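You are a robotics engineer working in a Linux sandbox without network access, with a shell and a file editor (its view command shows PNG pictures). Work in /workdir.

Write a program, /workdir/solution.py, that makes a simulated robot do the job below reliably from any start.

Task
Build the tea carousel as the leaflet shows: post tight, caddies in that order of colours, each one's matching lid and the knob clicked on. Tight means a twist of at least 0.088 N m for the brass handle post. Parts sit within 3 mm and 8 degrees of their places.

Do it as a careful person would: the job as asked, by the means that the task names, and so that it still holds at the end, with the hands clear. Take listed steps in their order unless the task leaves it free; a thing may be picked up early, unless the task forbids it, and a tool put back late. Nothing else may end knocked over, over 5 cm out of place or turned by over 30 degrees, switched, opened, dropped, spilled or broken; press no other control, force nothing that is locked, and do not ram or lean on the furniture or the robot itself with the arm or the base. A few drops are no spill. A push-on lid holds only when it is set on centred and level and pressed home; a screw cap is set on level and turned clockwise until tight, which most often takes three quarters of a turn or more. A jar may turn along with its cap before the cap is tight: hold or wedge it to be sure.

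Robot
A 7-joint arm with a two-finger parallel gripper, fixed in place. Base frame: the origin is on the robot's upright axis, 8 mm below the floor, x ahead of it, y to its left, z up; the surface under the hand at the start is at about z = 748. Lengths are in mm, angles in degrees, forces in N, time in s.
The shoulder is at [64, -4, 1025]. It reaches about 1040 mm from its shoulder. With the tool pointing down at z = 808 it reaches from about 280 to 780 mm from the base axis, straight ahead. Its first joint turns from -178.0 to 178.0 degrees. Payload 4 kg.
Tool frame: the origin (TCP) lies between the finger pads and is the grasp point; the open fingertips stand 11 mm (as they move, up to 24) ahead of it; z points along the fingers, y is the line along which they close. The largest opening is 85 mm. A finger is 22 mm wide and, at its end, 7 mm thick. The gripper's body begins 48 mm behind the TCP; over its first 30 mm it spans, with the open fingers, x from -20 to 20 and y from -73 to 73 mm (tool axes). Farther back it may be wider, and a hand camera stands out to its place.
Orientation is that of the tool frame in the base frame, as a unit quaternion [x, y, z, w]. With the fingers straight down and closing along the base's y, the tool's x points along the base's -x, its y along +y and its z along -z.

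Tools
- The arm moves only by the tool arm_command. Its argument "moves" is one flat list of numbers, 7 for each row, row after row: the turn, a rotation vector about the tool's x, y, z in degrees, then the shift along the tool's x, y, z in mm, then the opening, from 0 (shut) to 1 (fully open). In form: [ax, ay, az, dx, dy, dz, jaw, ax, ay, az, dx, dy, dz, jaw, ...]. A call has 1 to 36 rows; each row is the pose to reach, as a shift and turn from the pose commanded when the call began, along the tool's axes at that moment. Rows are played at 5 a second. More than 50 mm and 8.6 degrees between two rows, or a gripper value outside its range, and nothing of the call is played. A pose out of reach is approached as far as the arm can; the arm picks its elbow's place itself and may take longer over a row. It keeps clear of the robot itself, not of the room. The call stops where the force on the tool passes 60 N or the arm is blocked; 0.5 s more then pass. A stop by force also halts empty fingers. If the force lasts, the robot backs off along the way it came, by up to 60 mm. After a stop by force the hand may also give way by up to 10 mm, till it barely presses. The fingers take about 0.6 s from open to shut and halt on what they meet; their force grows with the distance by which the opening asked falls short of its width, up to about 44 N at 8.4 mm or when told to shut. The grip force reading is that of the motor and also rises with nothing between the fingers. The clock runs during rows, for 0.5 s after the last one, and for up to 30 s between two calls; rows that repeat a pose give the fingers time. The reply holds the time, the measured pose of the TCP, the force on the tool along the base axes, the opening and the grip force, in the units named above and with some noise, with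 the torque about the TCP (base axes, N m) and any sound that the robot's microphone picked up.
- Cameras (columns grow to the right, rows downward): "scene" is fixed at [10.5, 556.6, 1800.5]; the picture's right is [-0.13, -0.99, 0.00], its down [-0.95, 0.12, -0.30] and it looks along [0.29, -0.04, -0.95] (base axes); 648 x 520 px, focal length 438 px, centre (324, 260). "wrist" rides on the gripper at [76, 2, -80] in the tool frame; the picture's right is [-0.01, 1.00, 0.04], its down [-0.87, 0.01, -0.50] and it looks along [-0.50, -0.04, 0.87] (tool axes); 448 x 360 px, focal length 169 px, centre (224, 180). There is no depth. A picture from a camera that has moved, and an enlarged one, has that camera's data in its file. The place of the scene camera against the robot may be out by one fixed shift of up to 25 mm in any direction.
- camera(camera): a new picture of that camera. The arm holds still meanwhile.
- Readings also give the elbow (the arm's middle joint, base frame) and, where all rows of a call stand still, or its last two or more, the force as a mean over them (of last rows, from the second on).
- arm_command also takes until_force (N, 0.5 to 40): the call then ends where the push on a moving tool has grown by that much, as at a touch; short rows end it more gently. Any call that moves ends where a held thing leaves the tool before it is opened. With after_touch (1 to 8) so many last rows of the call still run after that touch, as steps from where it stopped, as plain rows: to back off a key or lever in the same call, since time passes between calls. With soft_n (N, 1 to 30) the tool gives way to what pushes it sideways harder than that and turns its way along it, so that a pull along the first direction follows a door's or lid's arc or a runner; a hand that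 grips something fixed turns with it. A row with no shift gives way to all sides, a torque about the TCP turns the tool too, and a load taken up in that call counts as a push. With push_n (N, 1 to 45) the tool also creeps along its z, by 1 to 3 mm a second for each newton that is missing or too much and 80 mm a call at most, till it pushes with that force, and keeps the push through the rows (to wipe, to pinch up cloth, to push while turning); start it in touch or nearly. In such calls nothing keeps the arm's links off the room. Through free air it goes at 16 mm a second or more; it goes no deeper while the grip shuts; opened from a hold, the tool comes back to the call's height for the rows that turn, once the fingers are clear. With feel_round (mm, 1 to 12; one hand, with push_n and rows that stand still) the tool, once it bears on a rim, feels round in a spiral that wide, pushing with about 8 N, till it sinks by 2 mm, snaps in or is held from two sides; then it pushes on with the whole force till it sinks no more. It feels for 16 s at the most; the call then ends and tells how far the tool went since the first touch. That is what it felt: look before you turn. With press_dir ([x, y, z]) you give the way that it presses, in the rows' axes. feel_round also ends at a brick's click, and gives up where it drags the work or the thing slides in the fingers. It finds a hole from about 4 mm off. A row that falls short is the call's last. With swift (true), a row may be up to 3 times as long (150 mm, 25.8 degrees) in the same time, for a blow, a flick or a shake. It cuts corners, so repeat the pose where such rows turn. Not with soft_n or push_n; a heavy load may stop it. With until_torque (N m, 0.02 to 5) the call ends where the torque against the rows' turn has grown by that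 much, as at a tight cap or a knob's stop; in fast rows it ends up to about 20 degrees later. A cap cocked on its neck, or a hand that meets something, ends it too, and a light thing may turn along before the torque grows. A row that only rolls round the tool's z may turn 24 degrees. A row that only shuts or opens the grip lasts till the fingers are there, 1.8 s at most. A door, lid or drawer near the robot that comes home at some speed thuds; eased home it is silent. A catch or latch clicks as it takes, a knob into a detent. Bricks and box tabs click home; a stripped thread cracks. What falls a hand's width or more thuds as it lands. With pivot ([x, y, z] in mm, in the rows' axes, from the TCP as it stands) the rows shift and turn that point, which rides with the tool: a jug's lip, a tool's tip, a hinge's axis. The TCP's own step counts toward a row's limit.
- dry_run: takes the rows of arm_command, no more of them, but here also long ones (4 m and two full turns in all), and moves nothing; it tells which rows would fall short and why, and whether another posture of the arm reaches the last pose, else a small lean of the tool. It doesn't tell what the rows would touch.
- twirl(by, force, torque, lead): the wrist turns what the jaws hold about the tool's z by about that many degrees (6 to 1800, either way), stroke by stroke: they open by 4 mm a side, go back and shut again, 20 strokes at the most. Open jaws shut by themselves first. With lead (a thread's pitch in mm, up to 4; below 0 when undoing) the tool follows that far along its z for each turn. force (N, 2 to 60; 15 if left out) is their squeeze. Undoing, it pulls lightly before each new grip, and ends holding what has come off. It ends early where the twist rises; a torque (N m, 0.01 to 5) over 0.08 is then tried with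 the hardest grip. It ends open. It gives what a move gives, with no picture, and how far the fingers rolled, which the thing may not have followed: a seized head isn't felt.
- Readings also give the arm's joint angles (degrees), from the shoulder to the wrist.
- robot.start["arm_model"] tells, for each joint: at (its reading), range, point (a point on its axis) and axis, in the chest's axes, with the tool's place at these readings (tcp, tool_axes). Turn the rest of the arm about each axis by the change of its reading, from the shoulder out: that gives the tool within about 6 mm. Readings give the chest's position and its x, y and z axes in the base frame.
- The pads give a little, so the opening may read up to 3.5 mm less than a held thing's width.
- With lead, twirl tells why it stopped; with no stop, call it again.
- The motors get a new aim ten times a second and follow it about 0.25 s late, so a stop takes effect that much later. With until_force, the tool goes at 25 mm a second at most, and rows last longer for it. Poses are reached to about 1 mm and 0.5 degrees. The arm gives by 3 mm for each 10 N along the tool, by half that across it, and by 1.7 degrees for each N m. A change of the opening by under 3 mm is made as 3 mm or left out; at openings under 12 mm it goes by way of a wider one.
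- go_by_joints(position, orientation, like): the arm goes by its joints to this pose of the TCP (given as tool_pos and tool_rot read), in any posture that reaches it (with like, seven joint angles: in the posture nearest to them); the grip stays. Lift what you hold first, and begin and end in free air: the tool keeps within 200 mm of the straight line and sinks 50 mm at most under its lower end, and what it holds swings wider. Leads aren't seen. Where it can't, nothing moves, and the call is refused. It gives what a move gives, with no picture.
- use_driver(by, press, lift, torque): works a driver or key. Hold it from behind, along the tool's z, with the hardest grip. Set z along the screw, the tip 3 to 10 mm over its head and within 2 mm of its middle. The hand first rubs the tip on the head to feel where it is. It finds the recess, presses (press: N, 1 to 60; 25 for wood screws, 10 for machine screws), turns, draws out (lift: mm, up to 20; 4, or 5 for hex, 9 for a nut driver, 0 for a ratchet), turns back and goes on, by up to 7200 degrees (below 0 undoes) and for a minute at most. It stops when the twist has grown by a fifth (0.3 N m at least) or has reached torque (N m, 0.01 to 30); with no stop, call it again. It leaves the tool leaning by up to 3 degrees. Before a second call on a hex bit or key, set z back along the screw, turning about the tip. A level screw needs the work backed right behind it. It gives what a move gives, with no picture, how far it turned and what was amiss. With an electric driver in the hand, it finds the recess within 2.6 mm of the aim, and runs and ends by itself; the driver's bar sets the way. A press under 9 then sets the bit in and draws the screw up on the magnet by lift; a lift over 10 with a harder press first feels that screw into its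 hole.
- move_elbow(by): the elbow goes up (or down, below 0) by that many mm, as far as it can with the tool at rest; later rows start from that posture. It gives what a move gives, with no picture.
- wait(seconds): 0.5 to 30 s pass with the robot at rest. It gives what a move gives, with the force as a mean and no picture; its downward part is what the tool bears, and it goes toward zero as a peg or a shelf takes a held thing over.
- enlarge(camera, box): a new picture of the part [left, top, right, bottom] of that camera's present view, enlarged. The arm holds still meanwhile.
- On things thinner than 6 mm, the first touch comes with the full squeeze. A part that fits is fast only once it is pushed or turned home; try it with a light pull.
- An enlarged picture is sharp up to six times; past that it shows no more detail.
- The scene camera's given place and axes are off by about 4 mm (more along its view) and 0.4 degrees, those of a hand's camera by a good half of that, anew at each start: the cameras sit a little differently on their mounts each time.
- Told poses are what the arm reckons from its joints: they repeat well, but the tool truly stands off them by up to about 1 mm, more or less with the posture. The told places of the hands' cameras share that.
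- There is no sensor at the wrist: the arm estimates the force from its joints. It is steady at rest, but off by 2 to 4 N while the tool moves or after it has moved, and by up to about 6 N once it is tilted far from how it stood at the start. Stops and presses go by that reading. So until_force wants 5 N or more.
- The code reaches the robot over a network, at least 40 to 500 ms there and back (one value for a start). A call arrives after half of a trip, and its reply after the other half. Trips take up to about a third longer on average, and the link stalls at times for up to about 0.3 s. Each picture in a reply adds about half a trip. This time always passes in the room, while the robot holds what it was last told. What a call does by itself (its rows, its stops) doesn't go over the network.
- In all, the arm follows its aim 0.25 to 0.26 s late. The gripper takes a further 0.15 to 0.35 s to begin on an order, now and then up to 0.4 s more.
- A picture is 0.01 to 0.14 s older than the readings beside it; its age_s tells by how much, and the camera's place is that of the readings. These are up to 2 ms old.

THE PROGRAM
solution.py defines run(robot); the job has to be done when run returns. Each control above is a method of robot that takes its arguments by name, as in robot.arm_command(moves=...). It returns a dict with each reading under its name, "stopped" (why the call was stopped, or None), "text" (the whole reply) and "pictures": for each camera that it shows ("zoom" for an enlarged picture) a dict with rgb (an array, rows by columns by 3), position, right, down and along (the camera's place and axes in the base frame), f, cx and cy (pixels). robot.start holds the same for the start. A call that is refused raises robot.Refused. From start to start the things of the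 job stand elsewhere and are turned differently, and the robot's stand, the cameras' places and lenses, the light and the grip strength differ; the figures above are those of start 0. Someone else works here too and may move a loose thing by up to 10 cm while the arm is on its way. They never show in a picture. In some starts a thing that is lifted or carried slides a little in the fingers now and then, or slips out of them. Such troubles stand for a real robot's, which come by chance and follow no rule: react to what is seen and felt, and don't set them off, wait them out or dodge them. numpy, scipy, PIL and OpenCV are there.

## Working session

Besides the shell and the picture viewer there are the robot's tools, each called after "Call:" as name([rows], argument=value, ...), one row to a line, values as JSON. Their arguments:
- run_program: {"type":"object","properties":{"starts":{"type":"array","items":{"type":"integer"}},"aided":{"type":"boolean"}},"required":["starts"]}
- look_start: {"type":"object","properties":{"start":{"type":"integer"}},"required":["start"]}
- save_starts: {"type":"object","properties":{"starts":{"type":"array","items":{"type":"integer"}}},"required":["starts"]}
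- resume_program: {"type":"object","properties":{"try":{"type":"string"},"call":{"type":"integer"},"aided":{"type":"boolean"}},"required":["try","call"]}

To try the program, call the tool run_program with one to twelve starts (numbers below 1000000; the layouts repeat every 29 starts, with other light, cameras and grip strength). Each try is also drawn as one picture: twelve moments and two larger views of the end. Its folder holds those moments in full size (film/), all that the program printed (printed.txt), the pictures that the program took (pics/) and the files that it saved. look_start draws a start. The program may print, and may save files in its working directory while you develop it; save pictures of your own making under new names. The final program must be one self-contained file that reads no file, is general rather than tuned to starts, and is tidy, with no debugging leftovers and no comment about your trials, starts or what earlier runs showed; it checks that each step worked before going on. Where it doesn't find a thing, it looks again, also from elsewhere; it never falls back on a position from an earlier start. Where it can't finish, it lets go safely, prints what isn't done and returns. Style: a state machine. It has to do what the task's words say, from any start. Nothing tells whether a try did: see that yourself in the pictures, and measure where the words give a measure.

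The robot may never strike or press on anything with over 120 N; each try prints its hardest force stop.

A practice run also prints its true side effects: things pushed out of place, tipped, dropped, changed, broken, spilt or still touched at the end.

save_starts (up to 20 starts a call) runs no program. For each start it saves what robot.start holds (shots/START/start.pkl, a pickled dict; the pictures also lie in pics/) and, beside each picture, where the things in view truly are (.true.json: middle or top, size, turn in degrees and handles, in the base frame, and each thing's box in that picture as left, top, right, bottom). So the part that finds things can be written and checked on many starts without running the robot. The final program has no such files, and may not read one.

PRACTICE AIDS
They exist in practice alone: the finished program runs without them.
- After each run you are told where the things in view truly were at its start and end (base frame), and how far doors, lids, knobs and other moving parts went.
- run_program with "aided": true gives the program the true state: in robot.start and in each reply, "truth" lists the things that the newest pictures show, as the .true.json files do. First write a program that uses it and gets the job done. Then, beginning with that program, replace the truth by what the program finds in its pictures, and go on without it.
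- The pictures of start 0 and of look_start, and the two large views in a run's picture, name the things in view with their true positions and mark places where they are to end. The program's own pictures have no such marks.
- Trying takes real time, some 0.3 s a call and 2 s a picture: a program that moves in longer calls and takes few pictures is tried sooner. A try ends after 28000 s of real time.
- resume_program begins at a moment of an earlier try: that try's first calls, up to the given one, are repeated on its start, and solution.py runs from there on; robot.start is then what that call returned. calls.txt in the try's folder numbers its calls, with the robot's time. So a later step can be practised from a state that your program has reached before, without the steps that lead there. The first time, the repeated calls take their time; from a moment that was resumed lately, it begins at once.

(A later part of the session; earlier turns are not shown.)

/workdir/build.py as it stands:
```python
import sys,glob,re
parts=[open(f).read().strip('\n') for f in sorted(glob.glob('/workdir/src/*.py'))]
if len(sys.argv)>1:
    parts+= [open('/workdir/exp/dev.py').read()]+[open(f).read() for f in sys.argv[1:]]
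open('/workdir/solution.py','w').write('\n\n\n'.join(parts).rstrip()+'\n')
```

```bash
cd /workdir && cat src/i_hand.py src/h_plan.py
```

```text
# ---------------------------------------------------------------- what the hand does

TOUCH = 7.0
ARM_GIVE = 0.6  # mm for each N along the tool
HARDEST_PRESS = 53.0
TIGHT = 0.088


class Hand:
    """Grips, carries, sets, presses and twists, and keeps track of what it holds."""

    def __init__(self, arm, planner, bench):
        self.arm, self.planner, self.bench = arm, planner, bench
        self.load = None  # the held part, posed in the tool frame
        self.load_width = 0.0
        self.origin = None  # the held part as it lay

    @property
    def held(self):
        return self.load.at(self.arm.pose @ self.load.pose)

    @held.setter
    def held(self, part):
        self.load = part.at(self.arm.pose.inverse() @ part.pose)

    @property
    def grip(self):
        return Grip(self.arm.pose, self.load_width)

    @property
    def has_hold(self):
        return self.load is not None and self.arm.width > 4.0

    def travel(self, goal, opening=None):
        """Goes to goal, high enough to pass over any loose part."""
        widths = [self.arm.width] if opening is None else np.linspace(self.arm.width, min(opening, FULL_OPENING), 3)
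        points = np.vstack([hand_points(round(width)) for width in widths])
        if self.load:
            points = np.vstack([points, self.load.hull()])
        self.arm.go(*self.planner.route(goal, points), opening=opening)

    def check_hold(self):
        if self.load and not self.has_hold:
            raise Setback(f"the {self.load.name} slipped out of the fingers")

    def feel_down(self, goal, speed=2.5):
        """Moves to goal or to a touch that is felt twice; gives how far above goal it ended."""
        for _ in range(5):
            before = self.arm.pose.p
            stopped = self.arm.move(goal, shift=speed, until_force=TOUCH)
            self.check_hold()
            if not stopped or length(self.arm.pose.p - before) < 1.0:
                break
        return self.arm.pose.p[2] - goal.p[2]

    def line_up(self, goal):
        """Comes down to goal in short steps, each of which takes out what is left of the joints' play."""
        for height in (7.0, 4.5, 2.0, 0.0):
            self.arm.go(goal.raised(height))
            if length(flat(self.arm.pose.p - goal.p)) < 0.2:
                break

    def close_on(self, grip, name):
        """Comes down round a part and shuts the fingers on it."""
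        if not self.arm.is_at(grip.tool, 3.0) and self.feel_down(grip.tool, 4.8) > 1.5:
            raise Setback(f"the fingers met something beside the {name}")
        if not self.arm.is_at(grip.tool, 0.4):
            self.arm.move(grip.tool)
        self.arm.set_jaw(0)
        if abs(self.arm.width - grip.width) > 4.0:
            raise Setback(f"the fingers did not get hold of the {name}")

    def take(self, part, grip):
        self.close_on(grip, part.name)
        self.held, self.load_width, self.origin = part, self.arm.width, part
        del self.bench.parts[part.name]

    def lift(self):
        """Lifts the held part clear; one that is too heavy for the outstretched arm is brought nearer step by step."""
        arm, aside = self.arm, self.bench.out_from_under(self.held)
        if aside.any():
            arm.go(arm.pose.raised(2).shifted(aside), shift=6)
        goal = arm.pose.raised(25)
        for _ in range(5):
            if "left the tool" in (arm.move(goal, shift=10) or ""):
                raise Setback(f"the {self.load.name} slipped out of the fingers")
            if arm.is_at(goal, 3.0):
                return
            steps = compass(arm.bearing(goal.p) + np.array([180, 155, 205, 130, 230])) * 15
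            goal = goal.shifted(max(steps, key=lambda step: min(self.bench.gaps(self.held.hull() + step).min(), 6)))
        raise Setback(f"the {self.load.name} cannot be lifted")

    def tool_for(self, place, like):
        """The pose of the tool, turned much like that one, which has the held part in this place."""
        R = turn(swing(like.R @ self.load.axis, place.axis)) @ like.R
        return Pose(place.pose.p - R @ self.load.pose.p, R)

    def slide_on(self, seat, joint):
        """Lowers the held part into its seat, and feels for the opening where it meets a rim."""
        arm, home = self.arm, self.tool_for(seat, self.arm.pose)
        entry, rest = joint.entry * seat.size, joint.proud * seat.size
        self.line_up(home.raised(entry + 2.5))
        for _ in range(4):
            self.feel_down(home.raised(rest - 4), 2.5 if entry < 20 else 4.0)
            if arm.pose.p[2] - home.p[2] < min((entry + rest) / 2, 9.0):
                return
            if length(flat(self.held.pose.p - seat.pose.p)) > 7:
                break
            arm.stay(6, push_n=9, feel_round=3, press_dir=[float(v) for v in -arm.pose.R[2]])
            home = home.shifted(flat(arm.pose.p - home.p))
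            arm.move(arm.pose.raised(9 * ARM_GIVE))
        raise Setback(f"the {seat.name} does not go on")

    def let_go(self):
        """Opens a little and draws the fingers off the part."""
        part, self.load = self.held, None
        self.bench.add(part)
        self.draw_off(part.hull()[:, 2].max())

    def draw_off(self, top):
        self.arm.set_jaw(self.arm.width + RELEASE_PLAY)
        grip = Grip(self.arm.pose, self.arm.width)
        rise = max(top + 12 - grip.tips()[:, 2].min(), 12.0)
        self.arm.move(self.arm.within_reach(grip.tool.shifted(grip.way_out * rise)), shift=12)

    def press_home(self, part):
        """Presses the part's top with the shut fingers, harder and harder, till it clicks."""
        arm, tool = self.arm, self.planner.fingertip_on(part.top, part.name)
        if tool is None:
            raise Setback(f"the {part.name} is out of reach")
        self.travel(tool.raised(20), opening=0.0)
        arm.set_jaw(0)
        idle, arm.clicked = arm.force[2], False
        self.feel_down(tool.raised(-5))
        aim = 0.0
        while not arm.clicked and arm.force[2] - idle < HARDEST_PRESS and arm.pose.p[2] > tool.p[2] - 10 and aim < 60:
            step = 3.0 if arm.force[2] - idle < 38 else 1.5
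            aim += step
            if arm.move(arm.pose.raised(-step)):
                break
        arm.move(arm.pose.raised(aim + 4), shift=6)
        arm.go(tool.raised(20))

    def screw_stroke(self, post):
        """Takes the post from above and turns it clockwise as far as the wrist goes."""
        self.grip_post(post, 135)
        self.arm.roll_by(min(self.arm.roll + 160, 290), advance=0.6)
        self.arm.set_jaw(self.arm.width + 10)

    def tighten(self, post):
        """Twists the post, pressing the foot onto the board till it holds against that; gives the twist."""
        arm = self.arm

        def mean_twist():
            readings = []
            for _ in range(10):
                arm.roll_by(3.5)
                readings.append(arm.twist)
            return np.mean(readings)

        self.grip_post(post, 70)
        arm.set_jaw(arm.width + 10)
        idle = mean_twist()
        arm.set_jaw(0)
        for push in (6, 14, 22):
            arm.stay(6, push_n=push)
            twist = float(mean_twist() - idle)
            if twist > 3 * TIGHT:
                break
        arm.move(arm.pose.raised(push * ARM_GIVE))
        arm.set_jaw(arm.width + 10)
        return twist

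    def grip_post(self, post, heading):
        hold = HOLDS["post"][0]
        width = hold.diameter * post.size
        tool = Pose(post.on_axis(hold.height) + UP * (fingertip(width) - hold.depth),
                    attitude(self.arm.bearing(post.pose.p) + heading))
        if length(tool.p - self.arm.pose.p) > 5:
            self.travel(self.arm.within_reach(tool.raised(65)), opening=width + 14)
            self.arm.go(tool.raised(50))
        else:
            self.arm.roll_by(np.clip(self.arm.joints(self.arm.pose)[6] - heading, self.arm.roll - 165, 300))
        self.close_on(Grip(Pose(tool.p, attitude(heading_and_lean(self.arm.pose.R)[0])), width), "post")

    def sweep(self, poses):
        """Sets the shut fingers down at the first of these poses, follows them, and rises again."""
        arm = self.arm
        self.travel(arm.within_reach(poses[0].raised(70)), opening=0.0)
        arm.set_jaw(0)
        if self.feel_down(poses[0], 4.8) > 6:
            raise Setback("the fingers met something on the way down")
        arm.move(*poses, shift=6, spin=4, until_force=14)
        arm.move(arm.within_reach(arm.pose.raised(70)), shift=20)


# ---------------------------------------------------------------- planning

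@dataclass(frozen=True)
class Hold:
    """Where the pads take a part: at this height and diameter, so far behind their tips, on this stretch of it."""
    height: float
    diameter: float
    depth: float
    stretch: tuple


HOLDS = {"foot": [Hold(55, 10.6, 17, (20, 72))],
         "bearing": [Hold(4, 52, 4, (0, 8))],
         "turntable": [Hold(32, 30, 11, (8, 44)), Hold(35, 30, 8, (8, 44))],
         "post": [Hold(52, 20, 17, (20, 70)), Hold(48, 20, 8, (20, 70)), Hold(36, 20, 8, (20, 70))],
         "knob": [Hold(20, 34, 10, (16, 25))],
         "caddy": [Hold(40, 44, 10, (0, 50)), Hold(45, 44, 6, (0, 50)), Hold(30, 44, 12, (0, 50))],
         "lid": [Hold(7, 46, 6, (0, 13.5))]}
HOLDS["tin"] = HOLDS["caddy"]
RELEASE_PLAY = 6.0
MOST_LEAN = 56.0
TRAVEL_HEIGHT = 74.0


@dataclass
class Grip:
    """A pose of the tool on a part, with the width between the pads and the opening to come with."""
    tool: Pose
    width: float
    family: tuple = ()  # grips of one family differ only by a turn about the part's axis
    opening: float = FULL_OPENING

    @property
    def way_out(self):
        """Straight up, as far as the pads allow."""
        closing = self.tool.R[:, 1]
        return unit(UP - closing * closing[2])

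    def tips(self):
        y, z = self.width / 2 + 7, fingertip(self.width)
        return self.tool.outward([(11 * a, y * b, z) for a in (-1, 1) for b in (-1, 1)])


def lean_of(tool):
    return angle_between(tool.R[:, 2], -UP)


def lying_axes(part):
    """How a lying part is easiest to stand up: nearly across x, the way from the robot."""
    return [turn(compass(way + 90.0) * (95 if part.kind == "post" else 90)) @ UP for way in (115, -115)]


def side_grips(part):
    """The ways to hold the part across its axis, each with a cost for how little of it the pads get."""
    first, second = across(part.axis)
    frame = Pose(part.pose.p, np.column_stack([first, second, part.axis]))
    standing = abs(part.axis[2]) > 0.7
    upward = part.axis * np.sign(part.axis[2]) if standing else first
    underside = np.min(part.hull() @ upward)
    for hold, pitch, roll in product(HOLDS[part.kind], np.arange(-180, 180, 7.5), range(0, 360, 15)):
        R = frame.R @ turn(UP * roll) @ turn([0, pitch, 0]) @ np.diag([1.0, -1.0, -1.0])
        if -R[2, 2] < np.cos(np.radians(MOST_LEAN)) or abs(R[2, 1]) > 0.42:
            continue
        width, site = hold.diameter * part.size, part.on_axis(hold.height)
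        toward_low_corner = np.clip(20 * R[:, 0] @ upward, -5, 5) * (standing and part.height < 20)
        grip = Grip(Pose(site + R @ [toward_low_corner, 0, hold.depth - fingertip(width)], R), width)
        floor = underside if standing else site @ upward - width / 2 + 1.0
        sunk = max(0.0, floor + 1.3 - np.min(grip.tips() @ upward))
        grip.tool = grip.tool.shifted(grip.way_out * sunk / (grip.way_out @ upward))
        grip.family = hold, pitch, round(sunk)
        heights = np.arange(*hold.stretch, 0.25)[:, None] * part.size
        x, _, z = grip.tool.inward(part.pose.p + heights * part.axis).T
        contact = np.sum((np.abs(x) < 10) & (z < fingertip(width)) & (z > fingertip(width) - 36)) * 0.25 * part.size
        if contact > 2.4:
            yield 10 / contact + 3 * abs(R[2, 1]) + 3 * abs(R[:, 0] @ upward) * standing, grip


def end_grips(part):
    """The ways to hold a lying part from end to end, for when it has rolled against something."""
    if abs(part.axis[2]) < 0.25 and part.height < FULL_OPENING - 15:
        for way, lean in product((1, -1), np.arange(-52.5, 53, 7.5)):
            y, z = part.axis * way, turn(part.axis * lean) @ -across(part.axis)[0]
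            tool = Pose(part.middle + z * (2 - fingertip(part.height)), np.column_stack([np.cross(y, z), y, z]))
            yield 5.0, Grip(tool, part.height, ("ends", way))


class Planner:
    """Chooses poses of the tool that the arm reaches with ease and that leave the hand room."""

    def __init__(self, arm, eye, bench):
        self.arm, self.eye, self.bench = arm, eye, bench

    def effort(self, tool, rise=50.0):
        return max(self.arm.strain(tool), self.arm.strain(tool.raised(rise))) + (lean_of(tool) / 40) ** 2

    def landing(self, part, grip, goals, most_lean=MOST_LEAN):
        """The cost, and the goal and pose of the tool, at which the part in this grip is best let go."""
        def tip_height(goal, tool):
            return replace(grip, tool=tool).tips()[:, 2].min() - goal.lowest

        def surcharge(way):
            lowest_tool = way[1].raised(max(0, 6 - tip_height(*way)))
            return self.bench.crowding(lowest_tool, grip.width + RELEASE_PLAY, [part.name]) + 4 * self.hidden(*way)

        in_part = part.pose.inverse() @ grip.tool
        in_part = in_part.turned(-UP * azimuth(in_part.R[:, 1]), 0)
        options = []
        for (rank, goal), roll in product(enumerate(goals), range(0, 360, 15)):
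            tool = goal.pose @ in_part.turned(UP * roll, 0)
            drop = max(0.0, -2.5 - tip_height(goal, tool))
            if lean_of(tool) < most_lean and abs(tool.R[2, 1]) < 0.2 and drop < 5:
                options.append((self.effort(tool) + 0.1 * rank + 3 * drop, (goal, tool)))
        return cheapest(options, surcharge)

    def hidden(self, part, tool):
        """The share of a part that taller ones hide from the wrist camera while the tool hovers over this pose."""
        hull, eye = part.hull()[::7], self.eye.place(tool.raised(30)).p
        taller = [other for other in self.bench.around(part) if other.top[2] > part.top[2] + 20]
        return sum(other.hides(hull, eye).mean() for other in taller)

    def transfer(self, part, goals, most_lean=MOST_LEAN, failed=()):
        """The cost and the grip with which the part best gets to one of these goals; failed grips are shunned."""
        floor, aside = min(part.lowest, self.bench.level), self.bench.out_from_under(part)
        landings = {}

        def doubt(grip):
            """Whether a grip is like one that failed, or might set a finger on the edge of the board."""
            tips, closing = grip.tips(), grip.tool.R[:, 1]
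            alike = sum(abs(closing @ old.tool.R[:, 1]) ** 6 for old in failed if length(grip.tool.p - old.tool.p) < 25)
            if tips[:, 2].min() > self.bench.level - BOARD_THICKNESS / 2:
                return 3 * alike
            return 3 * alike + np.ptp(self.bench.inside_board([part.middle + closing, part.middle - closing]))

        def surcharge(grip):
            if grip.family not in landings:
                landings[grip.family] = self.landing(part, grip, goals, most_lean)[0]
            if landings[grip.family] == np.inf:
                return np.inf
            crowding, grip.opening = min((self.bench.crowding(grip.tool, grip.width + play), grip.width + play)
                                         for play in (13.0, 7.0))
            if aside.any():
                crowding += self.bench.crowding(grip.tool.shifted(aside), grip.width, [part.name])
            return crowding + landings[grip.family]

        return cheapest([(cost + self.effort(grip.tool) + doubt(grip), grip)
                         for cost, grip in (*side_grips(part), *end_grips(part))
                         if grip.tips()[:, 2].min() > floor + 0.5], surcharge)

    def fingertip_on(self, point, name):
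        """A pose that sets the shut fingertips on this point of the named part."""
        bearing, options = self.arm.bearing(point), []
        for heading, lean in product(range(-135, 136, 15), (0, 6, 12, 22, 32)):
            R = attitude(bearing + heading, np.cross(compass(bearing), UP) * lean)
            tips = Grip(Pose(np.zeros(3), R), 0.0).tips()
            tool = Pose(point - tips[tips[:, 2] < tips[:, 2].min() + 0.2].mean(0), R)
            rolled = length(turn_vector(self.arm.pose.R.T @ R))
            options.append((self.effort(tool, 20.0) + lean / 8 + rolled / 300, tool))
        return cheapest(options, lambda tool: self.bench.crowding(tool, 0.0, [name]))[1]

    def drag(self, part, site):
        """Poses in which the shut fingertips, pressing lightly on a part, slide it into more room near site."""
        hull = part.hull()
        top = flat(part.middle) + UP * (hull[:, 2].max() - 3)

        def crampedness(way):
            room = sum(self.bench.gaps(hull + way * far, [part.name]).min() for far in (5, 20, 40))
            return 0.2 * length(flat(part.middle + way * 40 - site)) - room

        for way in sorted(compass(np.arange(0.0, 360.0, 30.0)), key=crampedness)[:3]:
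            tool = self.fingertip_on(top + way * 0.8 * part.radius * (part.height < part.radius), part.name)
            if tool:
                return [tool, tool.shifted(way * 40)]
        return None

    def stroke(self, table, angle):
        """Poses in which the shut fingers, set low between two rings, take the turntable along by this angle."""
        centre, way, options = table.pose.p, UP * np.sign(angle), []
        notches = azimuth(table.pose.R[:, 0]) + np.arange(30.0, 360.0, 60.0)
        for notch, heading, lean in product(notches, range(0, 360, 30), (0, 20, 28)):
            out = compass(notch)
            R = attitude(notch + heading, np.cross(UP, out) * lean)
            tips = Grip(Pose(np.zeros(3), R), 0.0).tips()
            start = Pose(table.on_axis(11) + out * (77 * table.size - np.min(tips @ out)) - UP * tips[:, 2].min(), R)
            slack = next((gone for gone in range(20)
                          if table.distance(centre + (start.p + tips - centre) @ turn(way * gone).T).min() < 0.5), 20)
            arc = [start.turned(way * gone, centre) for gone in (0, *np.linspace(slack, slack + abs(angle), 8))]
            options.append((max(self.effort(pose, 70.0) for pose in arc) + 0.3 * (heading % 180 > 0), arc))
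        return cheapest(options, lambda arc: sum(self.bench.crowding(pose, 0.0, [table.name]) for pose in arc[:2])
                        + max(self.bench.crowding(pose, 0.0, self.bench.mounted) for pose in arc))[1]

    def viewpoint(self, part, shunned=()):
        """A pose from which the wrist camera has a slanting view of the part, unlike the shunned directions."""
        bearing, hull, around = self.arm.bearing(part.middle), part.hull()[::5], self.bench.around(part)
        options = []
        for heading, lean, further in product(range(-135, 136, 15), (0, 12, 24, 36), (0, 60)):
            R = attitude(bearing + heading, np.cross(compass(bearing), UP) * lean)
            sight = R @ self.eye.told.R[:, 2]
            tool = Pose(part.middle - R @ self.eye.told.p - sight * (165 + 1.3 * part.extent + further), R)
            tool = tool.shifted(sight * max(0.0, self.bench.level + 105 - tool.p[2]) / sight[2])
            rolled = abs(heading - wrap(heading_and_lean(self.arm.pose.R)[0] - self.arm.bearing(self.arm.pose.p)))
            options.append((self.effort(tool, 20.0) + ((angle_between(sight, -UP) - 33) / 15) ** 2 + rolled / 250
                            + further / 100 + sum(2.0 * (angle_between(sight, way) < 35) for way in shunned), tool))

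        def surcharge(tool):
            hidden = 1 - self.eye.foresee(tool, FULL_OPENING).shows(hull, around).mean()
            return 4 * self.bench.crowding(tool, FULL_OPENING) + 4 * hidden

        return cheapest(options, surcharge)[1]

    def route(self, goal, points):
        """Poses that lead to goal straight up, across and down, so that these points of the tool frame stay clear."""
        arm, start = self.arm, self.arm.pose
        for z in np.arange(min(start.p[2], goal.p[2]), max(self.bench.level + 340, goal.p[2] + 1), 14.0):
            a, b = (arm.within_reach(pose.at_height(max(z, pose.p[2]))) for pose in (start, goal))
            stations = [a, b]
            if any(arm.strain(pose) == np.inf and arm.joints(pose)[3] > 20 for pose in arm.between(a, b)):
                halfway = arm.between(a, b)[len(arm.between(a, b)) // 2]
                stations.insert(1, arm.within_reach(Pose(halfway.p, attitude(heading_and_lean(halfway.R)[0]))))
            path = [a] + [pose for leg in zip(stations, stations[1:]) for pose in arm.between(*leg, 22.0, 12.0)]
            clouds = (pose.outward(points) for pose in path)
            if all(cloud[:, 2].min() > self.bench.level + TRAVEL_HEIGHT and self.bench.gaps(cloud).min() > 14
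                   for cloud in clouds):
                return [*stations, goal]
        raise Setback("there is no clear way for the hand")
```

```bash
cd /workdir && tmp/calls 034_start32 110 117 260; tmp/calls 034_start32 143 147 260;  tmp/calls 034_start32 173 177 260; export OMP_NUM_THREADS=1; python3 tmp/dump.py 034_start32 3 112 143 173
```

```text
110 m29} t 1816.3 p [437.5,260.3,832.4] F [-0.34,1.28,0.05] Mz -0.08 w 56.9 0.1 q [40,35,10,101,-8,45,-27] 
111 m3} t 1817.7 p [438.5,260.9,834.2] F [-0.69,0.28,-1.81] Mz 0.0 w 56.9 0.0 q [41,35,10,101,-8,45,-27] 
113 m20,uf7.0} t 1822.7 p [438.2,261.4,759.4] F [-0.4,0.6,0.6] Mz -0.06 w 56.9 0.1 q [40,43,8,104,-10,34,-26] ["stopped in row 18: FORCE; the commanded pose now lies on the rows line,as far along as the tool got"]
114 m5,uf7.0} t 1824.5 p [438.9,262.9,759.1] F [-2.63,1.71,6.83] Mz 0.0 w 56.9 0.0 q [39,43,7,103,-10,34,-25] ["stopped in row 5: FORCE; the commanded pose now lies on the rows line,as far along as the tool got"]
115 m5,uf7.0} t 1826.1 p [438.5,263.1,758.9] F [-2.0,0.5,0.9] Mz 0.14 w 56.9 0.3 q [39,43,7,104,-10,34,-25] ["stopped in row 4: FORCE; the commanded pose now lies on the rows line,as far along as the tool got"]
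116 m4} t 1827.7 p [438.7,263.0,758.9] F [-1.89,0.63,0.36] Mz 0.13 w 56.9 0.0 q [39,43,7,104,-10,34,-25] 
117 m3} t 1829.5 p [438.7,263.0,758.9] F [-1.83,0.62,0.24] Mz 0.13 w 62.8 0.1 q [39,43,7,104,-10,34,-25] 
144 m20,uf7.0} t 1874.0 p [438.6,260.1,759.3] F [-0.2,0.6,1.6] Mz -0.01 w 56.9 0.1 q [41,43,10,104,-13,34,22] ["stopped in row 19: FORCE; the commanded pose now lies on the rows line,as far along as the tool got"]
145 m5,uf7.0} t 1875.6 p [437.6,261.1,759.1] F [-0.5,-0.3,1.3] Mz -0.16 w 56.9 0.0 q [41,43,10,104,-13,34,22] ["stopped in row 4: FORCE; the commanded pose now lies on the rows line,as far along as the tool got"]
146 m5,uf7.0} t 1877.2 p [437.5,261.2,759.0] F [-1.1,1.7,-0.1] Mz -0.09 w 57.3 0.1 q [40,43,10,104,-13,34,23] ["stopped in row 4: FORCE; the commanded pose now lies on the rows line,as far along as the tool got"]
147 m4} t 1878.8 p [437.7,261.1,759.0] F [-0.89,1.76,-0.29] Mz -0.09 w 57.3 0.1 q [40,43,10,104,-13,34,23] 
174 m20,uf7.0} t 1925.7 p [438.2,262.3,754.4] F [-1.74,2.06,-0.37] Mz 0.05 w 57.3 0.1 q [46,44,17,104,-22,35,-60] 
175 m3} t 1927.1 p [439.5,261.6,755.7] F [-2.22,0.98,0.35] Mz -0.05 w 57.3 0.0 q [46,44,17,104,-22,35,-60] 
176 m3} t 1928.9 p [439.4,261.5,755.6] F [-2.24,0.99,0.42] Mz -0.05 w 43.7 47.4 q [46,44,17,104,-22,35,-60] 
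177 m6} t 1930.9 p [439.1,261.6,780.5] F [-1.34,2.52,-0.9] Mz -0.01 w 43.7 47.6 q [47,42,19,103,-20,38,-61] 
```

View /workdir/tmp/a.png

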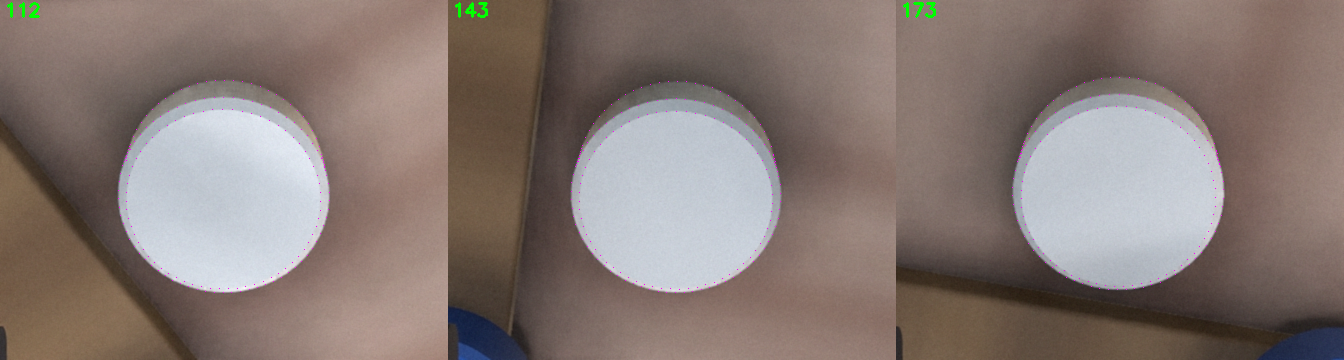

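```bash
cd /workdir && tmp/say 026_start73 | grep -n -i "turntable" | cut -c1-150 | head -30; tmp/calls 026_start73 140 152 200
```

```text
4:id 27 g0.82 t0 -> turntable [150.6,805.3,750.0] t0.0 q0.60 e1256 d 3.6 |[-0.4,-0.7,-0.3] t0
67:PICK turntable n 148 t 358.4 real 634
69:refit 150 turntable [150.8,804.9,749.8] t0.1 q0.62 e911 d [0.2,-0.4,-0.1] |[-0.2,-0.1,-0.4] t0
70:LIFT turntable n 153 t 371.8 real 645
71:SETBACK LIFT turntable stopped in row 4: the arm was blocked; the commanded pose is now the measured one
72:RECOVER turntable n 155 t 375.7 real 650
73:id 161 g0.62 t2 -> turntable [150.3,798.3,750.0] t0.1 q0.62 e1400 d 2.1 |[0.3,-0.7,-0.2] t0
75:SEARCH turntable n 163 t 392.7 real 662
76:CHOOSE turntable n 175 t 405.1 real 674
77:PICK turntable n 175 t 405.1 real 674
79:refit 177 turntable [149.7,798.1,749.8] t0.0 q0.60 e868 d [-0.6,-0.3,-0.2] |[-0.3,-0.9,-0.4] t0
80:LIFT turntable n 179 t 419.1 real 685
81:SETBACK LIFT turntable stopped in row 4: the arm was blocked; the commanded pose is now the measured one
82:RECOVER turntable n 181 t 423.0 real 691
83:id 187 g0.60 t1 -> turntable [150.2,796.5,750.3] t0.1 q0.62 e1392 d 1.1 |[0.2,-0.5,0.1] t0
85:SEARCH turntable n 189 t 441.3 real 705
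86:CHOOSE turntable n 201 t 453.7 real 716
87:PICK turntable n 201 t 453.7 real 716
89:refit 203 turntable [150.0,796.8,749.5] t0.1 q0.60 e878 d [-0.2,0.2,-0.8] |[-0.0,-0.3,-0.7] t0
90:LIFT turntable n 206 t 469.6 real 728
91:SETBACK LIFT turntable the arm fell short of its aim
92:RECOVER turntable n 208 t 473.0 real 733
93:id 214 g0.60 t1 -> turntable [150.8,802.5,749.9] t0.1 q0.57 e1229 d 20.6 |[-0.2,-0.5,-0.4] t0
95:SEARCH turntable n 216 t 489.9 real 746
96:CHOOSE turntable n 228 t 502.3 real 758
97:PICK turntable n 228 t 502.3 real 758
99:refit 230 turntable [150.6,802.3,749.7] t0.1 q0.62 e943 d [-0.2,-0.2,-0.2] |[-0.3,-0.7,-0.6] t0
100:LIFT turntable n 233 t 517.7 real 769
101:SETBACK LIFT turntable stopped in row 4: the arm was blocked; the commanded pose is now the measured one
102:RECOVER turntable n 235 t 521.7 real 774
140 m3} t 342.2 p [279.1,642.7,872.4] F [0.51,-0.12,0.3] Mz 0.1 w 55.5 37.5 q [70,54,-5,52,6,66,-15] 
141 m3} t 343.5 p [279.2,642.6,869.9] F [-0.21,0.0,0.22] Mz 0.17 w 55.5 37.3 q [70,54,-5,53,6,66,-14] 
142 m24,uf7.0} t 348.9 p [279.2,642.7,794.6] F [-1.1,0.2,2.5] Mz 0.08 w 55.5 37.8 q [70,59,-5,58,7,56,-16] ["stopped in row 23: FORCE; the commanded pose now lies on the rows line,as far along as the 
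143 m5,uf7.0} t 350.4 p [279.1,642.5,794.6] F [-1.5,0.4,2.1] Mz 0.1 w 55.5 37.6 q [70,59,-5,58,7,56,-16] ["stopped in row 4: FORCE; the commanded pose now lies on the rows line,as far along as the too
144 m3} t 351.9 p [279.1,642.5,794.5] F [-1.45,0.72,2.18] Mz 0.09 w 61.5 0.1 q [70,59,-5,58,7,56,-16] 
145 m5} t 353.6 p [279.0,642.4,812.7] F [-1.03,0.53,-0.27] Mz 0.09 w 61.5 0.0 q [70,58,-5,58,6,58,-16] 
146 m20} t 358.4 p [324.7,599.0,959.6] F [-0.33,-0.27,1.3] Mz 0.03 w 85.2 0.1 q [72,43,14,61,-12,65,-92] 
149 m21} t 364.9 p [149.7,801.5,847.3] F [0.04,-0.07,1.26] Mz 0.1 w 45.2 0.3 q [84,66,-5,36,10,56,-14] 
151 m14,uf7.0} t 368.8 p [149.2,800.2,796.3] F [-0.03,-0.37,2.29] Mz 0.14 w 45.2 0.0 q [84,68,-5,40,10,50,-15] 
152 m3} t 370.1 p [149.1,800.3,795.4] F [-0.49,0.51,1.37] Mz 0.06 w 45.2 0.0 q [84,68,-4,41,10,49,-15] 
```

```bash
cd /workdir && python3 tmp/mkres.py 026_start73 148
```

```text
turntable
```

Call:
resume_program(try="026_start73", call=146, aided=true)

```text
start 73: the program ran to its end; ended at 425 s after 38 calls; force stops 0; side effects: none; picture: runs/035_start73/film.png
truly, at the start (base frame, mm): marble carousel foot middle [287.0, 666.0, 796.0], turned -51.0 degrees; steel bearing middle [23.0, 714.0, 754.0], turned -82.0 degrees; wooden turntable middle [151.0, 806.0, 774.0], turned -8.0 degrees; blue tea caddy middle [396.0, 454.0, 782.0], turned -139.0 degrees; yellow tea caddy middle [535.0, 336.0, 774.0], turned -137.0 degrees; red tea caddy middle [375.0, 583.0, 782.0], turned -94.0 degrees; green tea caddy middle [491.0, 263.0, 774.0], turned 77.0 degrees; white tea caddy middle [475.0, 619.0, 782.0], turned 72.0 degrees; black tea caddy middle [100.0, 532.0, 778.0], turned 19.0 degrees; brass handle post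 middle [187.0, 534.0, 763.0], turned 52.0 degrees; wooden knob middle [-19.0, 668.0, 767.0], turned -29.0 degrees; blue caddy lid middle [462.0, 385.0, 758.0], turned -6.0 degrees; yellow caddy lid middle [399.0, 319.0, 758.0], turned -59.0 degrees; red caddy lid middle [522.0, 506.0, 758.0], turned -21.0 degrees; green caddy lid middle [260.0, 486.0, 758.0], turned 50.0 degrees; white caddy lid middle [630.0, 420.0, 750.0], turned 135.0 degrees
truly, at the end (base frame, mm): marble carousel foot middle [279.0, 643.0, 796.0], turned -53.0 degrees; wooden turntable middle [279.0, 643.0, 804.0], turned -97.0 degrees; blue tea caddy middle [395.0, 454.0, 782.0], turned -139.0 degrees; yellow tea caddy middle [535.0, 336.0, 774.0], turned -137.0 degrees; red tea caddy middle [93.0, 639.0, 782.0], turned 130.0 degrees; green tea caddy middle [491.0, 263.0, 774.0], turned 77.0 degrees; white tea caddy middle [475.0, 619.0, 782.0], turned 72.0 degrees; black tea caddy middle [100.0, 532.0, 778.0], turned 19.0 degrees; brass handle post middle [421.0, 549.0, 763.0], turned 100.0 degrees; wooden knob middle [-19.0, 668.0, 767.0], turned -29.0 degrees; blue caddy lid middle [462.0, 384.0, 758.0], turned -6.0 degrees; yellow caddy lid middle [399.0, 319.0, 758.0], turned -59.0 degrees; red caddy lid middle [522.0, 506.0, 758.0], turned -21.0 degrees; green caddy lid middle [260.0, 486.0, 758.0], turned 50.0 degrees; white caddy lid middle [630.0, 420.0, 750.0], turned 135.0 degrees; black caddy lid middle [331.0, 365.0, 757.0], turned 46.0 degrees
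['red', 'yellow', 'blue', 'black', 'white', 'green'] [-10.81020695 -21.93362514  -9.47744936]
Not done: post, knob, red caddy, yellow caddy, blue caddy, black caddy, white caddy, green caddy, red lid, yellow lid, blue lid, black lid, white lid, green lid
```

```bash
cd /workdir && tmp/say 035_start73 | cut -c1-150; tmp/calls 035_start73 14 32 230
```

```text
MEASURE foot n 2 t 358.4 real 0
CHOOSE turntable n 15 t 373.6 real 15
PICK turntable n 15 t 373.6 real 15
plan 3.3 (((-22.5),0),22,45)
refit 18 turntable [150.8,805.6,749.2] t0.2 q0.61 e908 d [0.2,0.3,-0.8] |[-0.2,0.5,-1.0] t0
LIFT turntable n 20 t 388.8 real 28
refit 25 turntable [146.1,761.5,774.0] t2.3 q0.64 e845 d [-0.0,0.2,-0.0] |[-0.2,-0.4,-1.2] t2
MOUNT turntable n 25 t 396.9 real 40
refit 27 turntable [278.4,641.8,862.7] t0.4 q0.62 e787 d [0.0,-0.1,-0.2] |[0.3,-0.1,-0.6] t0
CHECK turntable n 31 t 414.5 real 62
follow 33 turntable [279.2,642.8,778.9] t0.0 q0.63 e1406 d [0.4,0.0,-0.6] spin 0.0 |[0.2,-0.2,-1.4] t0
refit 34 turntable [279.3,642.8,779.0] t0.3 q0.63 e1399 d [0.1,-0.0,0.1] |[0.2,-0.2,-1.2] t0
CHOOSE turntable n 34 t 417.3 real 65
RETIRE turntable n 34 t 417.3 real 65
REPORT turntable n 38 t 425.1 real 68
END real 68
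15 m9} t 373.6 p [314.6,125.6,1097.1] F [-0.29,0.08,0.78] Mz 0.17 w 85.2 0.1 q [32,-4,6,101,0,83,90] 
16 m23} t 381.7 p [152.9,800.4,845.3] F [0.59,-0.2,2.1] Mz 0.02 w 45.2 0.0 q [85,65,0,37,5,55,-12] 
17 m3} t 383.0 p [149.7,800.4,847.4] F [1.55,-0.73,1.35] Mz 0.02 w 45.2 0.0 q [85,65,-1,38,5,55,-12] 
19 m15,uf7.0} t 387.1 p [149.4,800.7,795.4] F [-0.29,-0.71,2.38] Mz 0.03 w 45.2 0.0 q [85,68,0,40,6,50,-13] 
20 m3} t 388.8 p [149.7,800.7,795.8] F [0.0,-0.88,2.5] Mz -0.02 w 32.0 37.8 q [85,68,0,40,6,50,-13] 
21 m6} t 390.7 p [148.6,794.1,797.2] F [0.37,-0.27,-6.31] Mz 0.21 w 32.0 37.5 q [85,68,-1,39,6,52,-12] 
22 m6} t 393.1 p [147.7,782.0,804.5] F [-0.11,-0.33,-7.13] Mz 0.19 w 32.0 37.6 q [85,65,-1,46,6,48,-13] [stops so far: 1,stopped in row 6: the arm was blocked; the commanded pose is now the measured one]
23 m6} t 395.0 p [146.8,772.8,828.2] F [-0.57,-1.09,-7.78] Mz 0.04 w 32.0 38.1 q [85,61,-1,51,6,46,-13] [stops so far: 1]
24 m6} t 396.9 p [144.7,756.2,820.6] F [-1.34,0.37,-6.62] Mz -0.02 w 32.0 37.5 q [85,59,0,57,6,42,-14] [stops so far: 1]
26 m22} t 402.7 p [274.9,642.9,909.6] F [0.64,-0.47,-7.54] Mz 0.25 w 32.0 38.6 q [86,62,23,34,1,86,-90] [stops so far: 1]
28 m3} t 404.6 p [275.6,643.4,901.6] F [0.25,0.32,-7.56] Mz 0.35 w 32.0 37.5 q [86,62,22,36,0,85,-90] [stops so far: 1]
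29 m23,uf7.0} t 409.9 p [275.5,643.6,826.5] F [0.4,0.03,-3.48] Mz 0.06 w 32.0 38.0 q [87,65,22,42,0,75,-93] [stops so far: 1]
30 m3} t 412.4 p [275.5,643.5,826.5] F [0.43,0.3,-1.2] Mz 0.01 w 37.5 0.1 q [87,65,22,43,0,75,-93] [stops so far: 1]
31 m7} t 414.5 p [275.3,643.8,863.2] F [0.0,-0.54,-0.62] Mz 0.21 w 37.5 0.0 q [87,63,22,40,1,80,-92] [stops so far: 1]
32 m10} t 417.3 p [331.1,609.1,982.9] F [-1.04,0.18,-0.09] Mz -0.06 w 85.2 0.1 q [71,44,13,54,-11,71,-79] [stops so far: 1]
```

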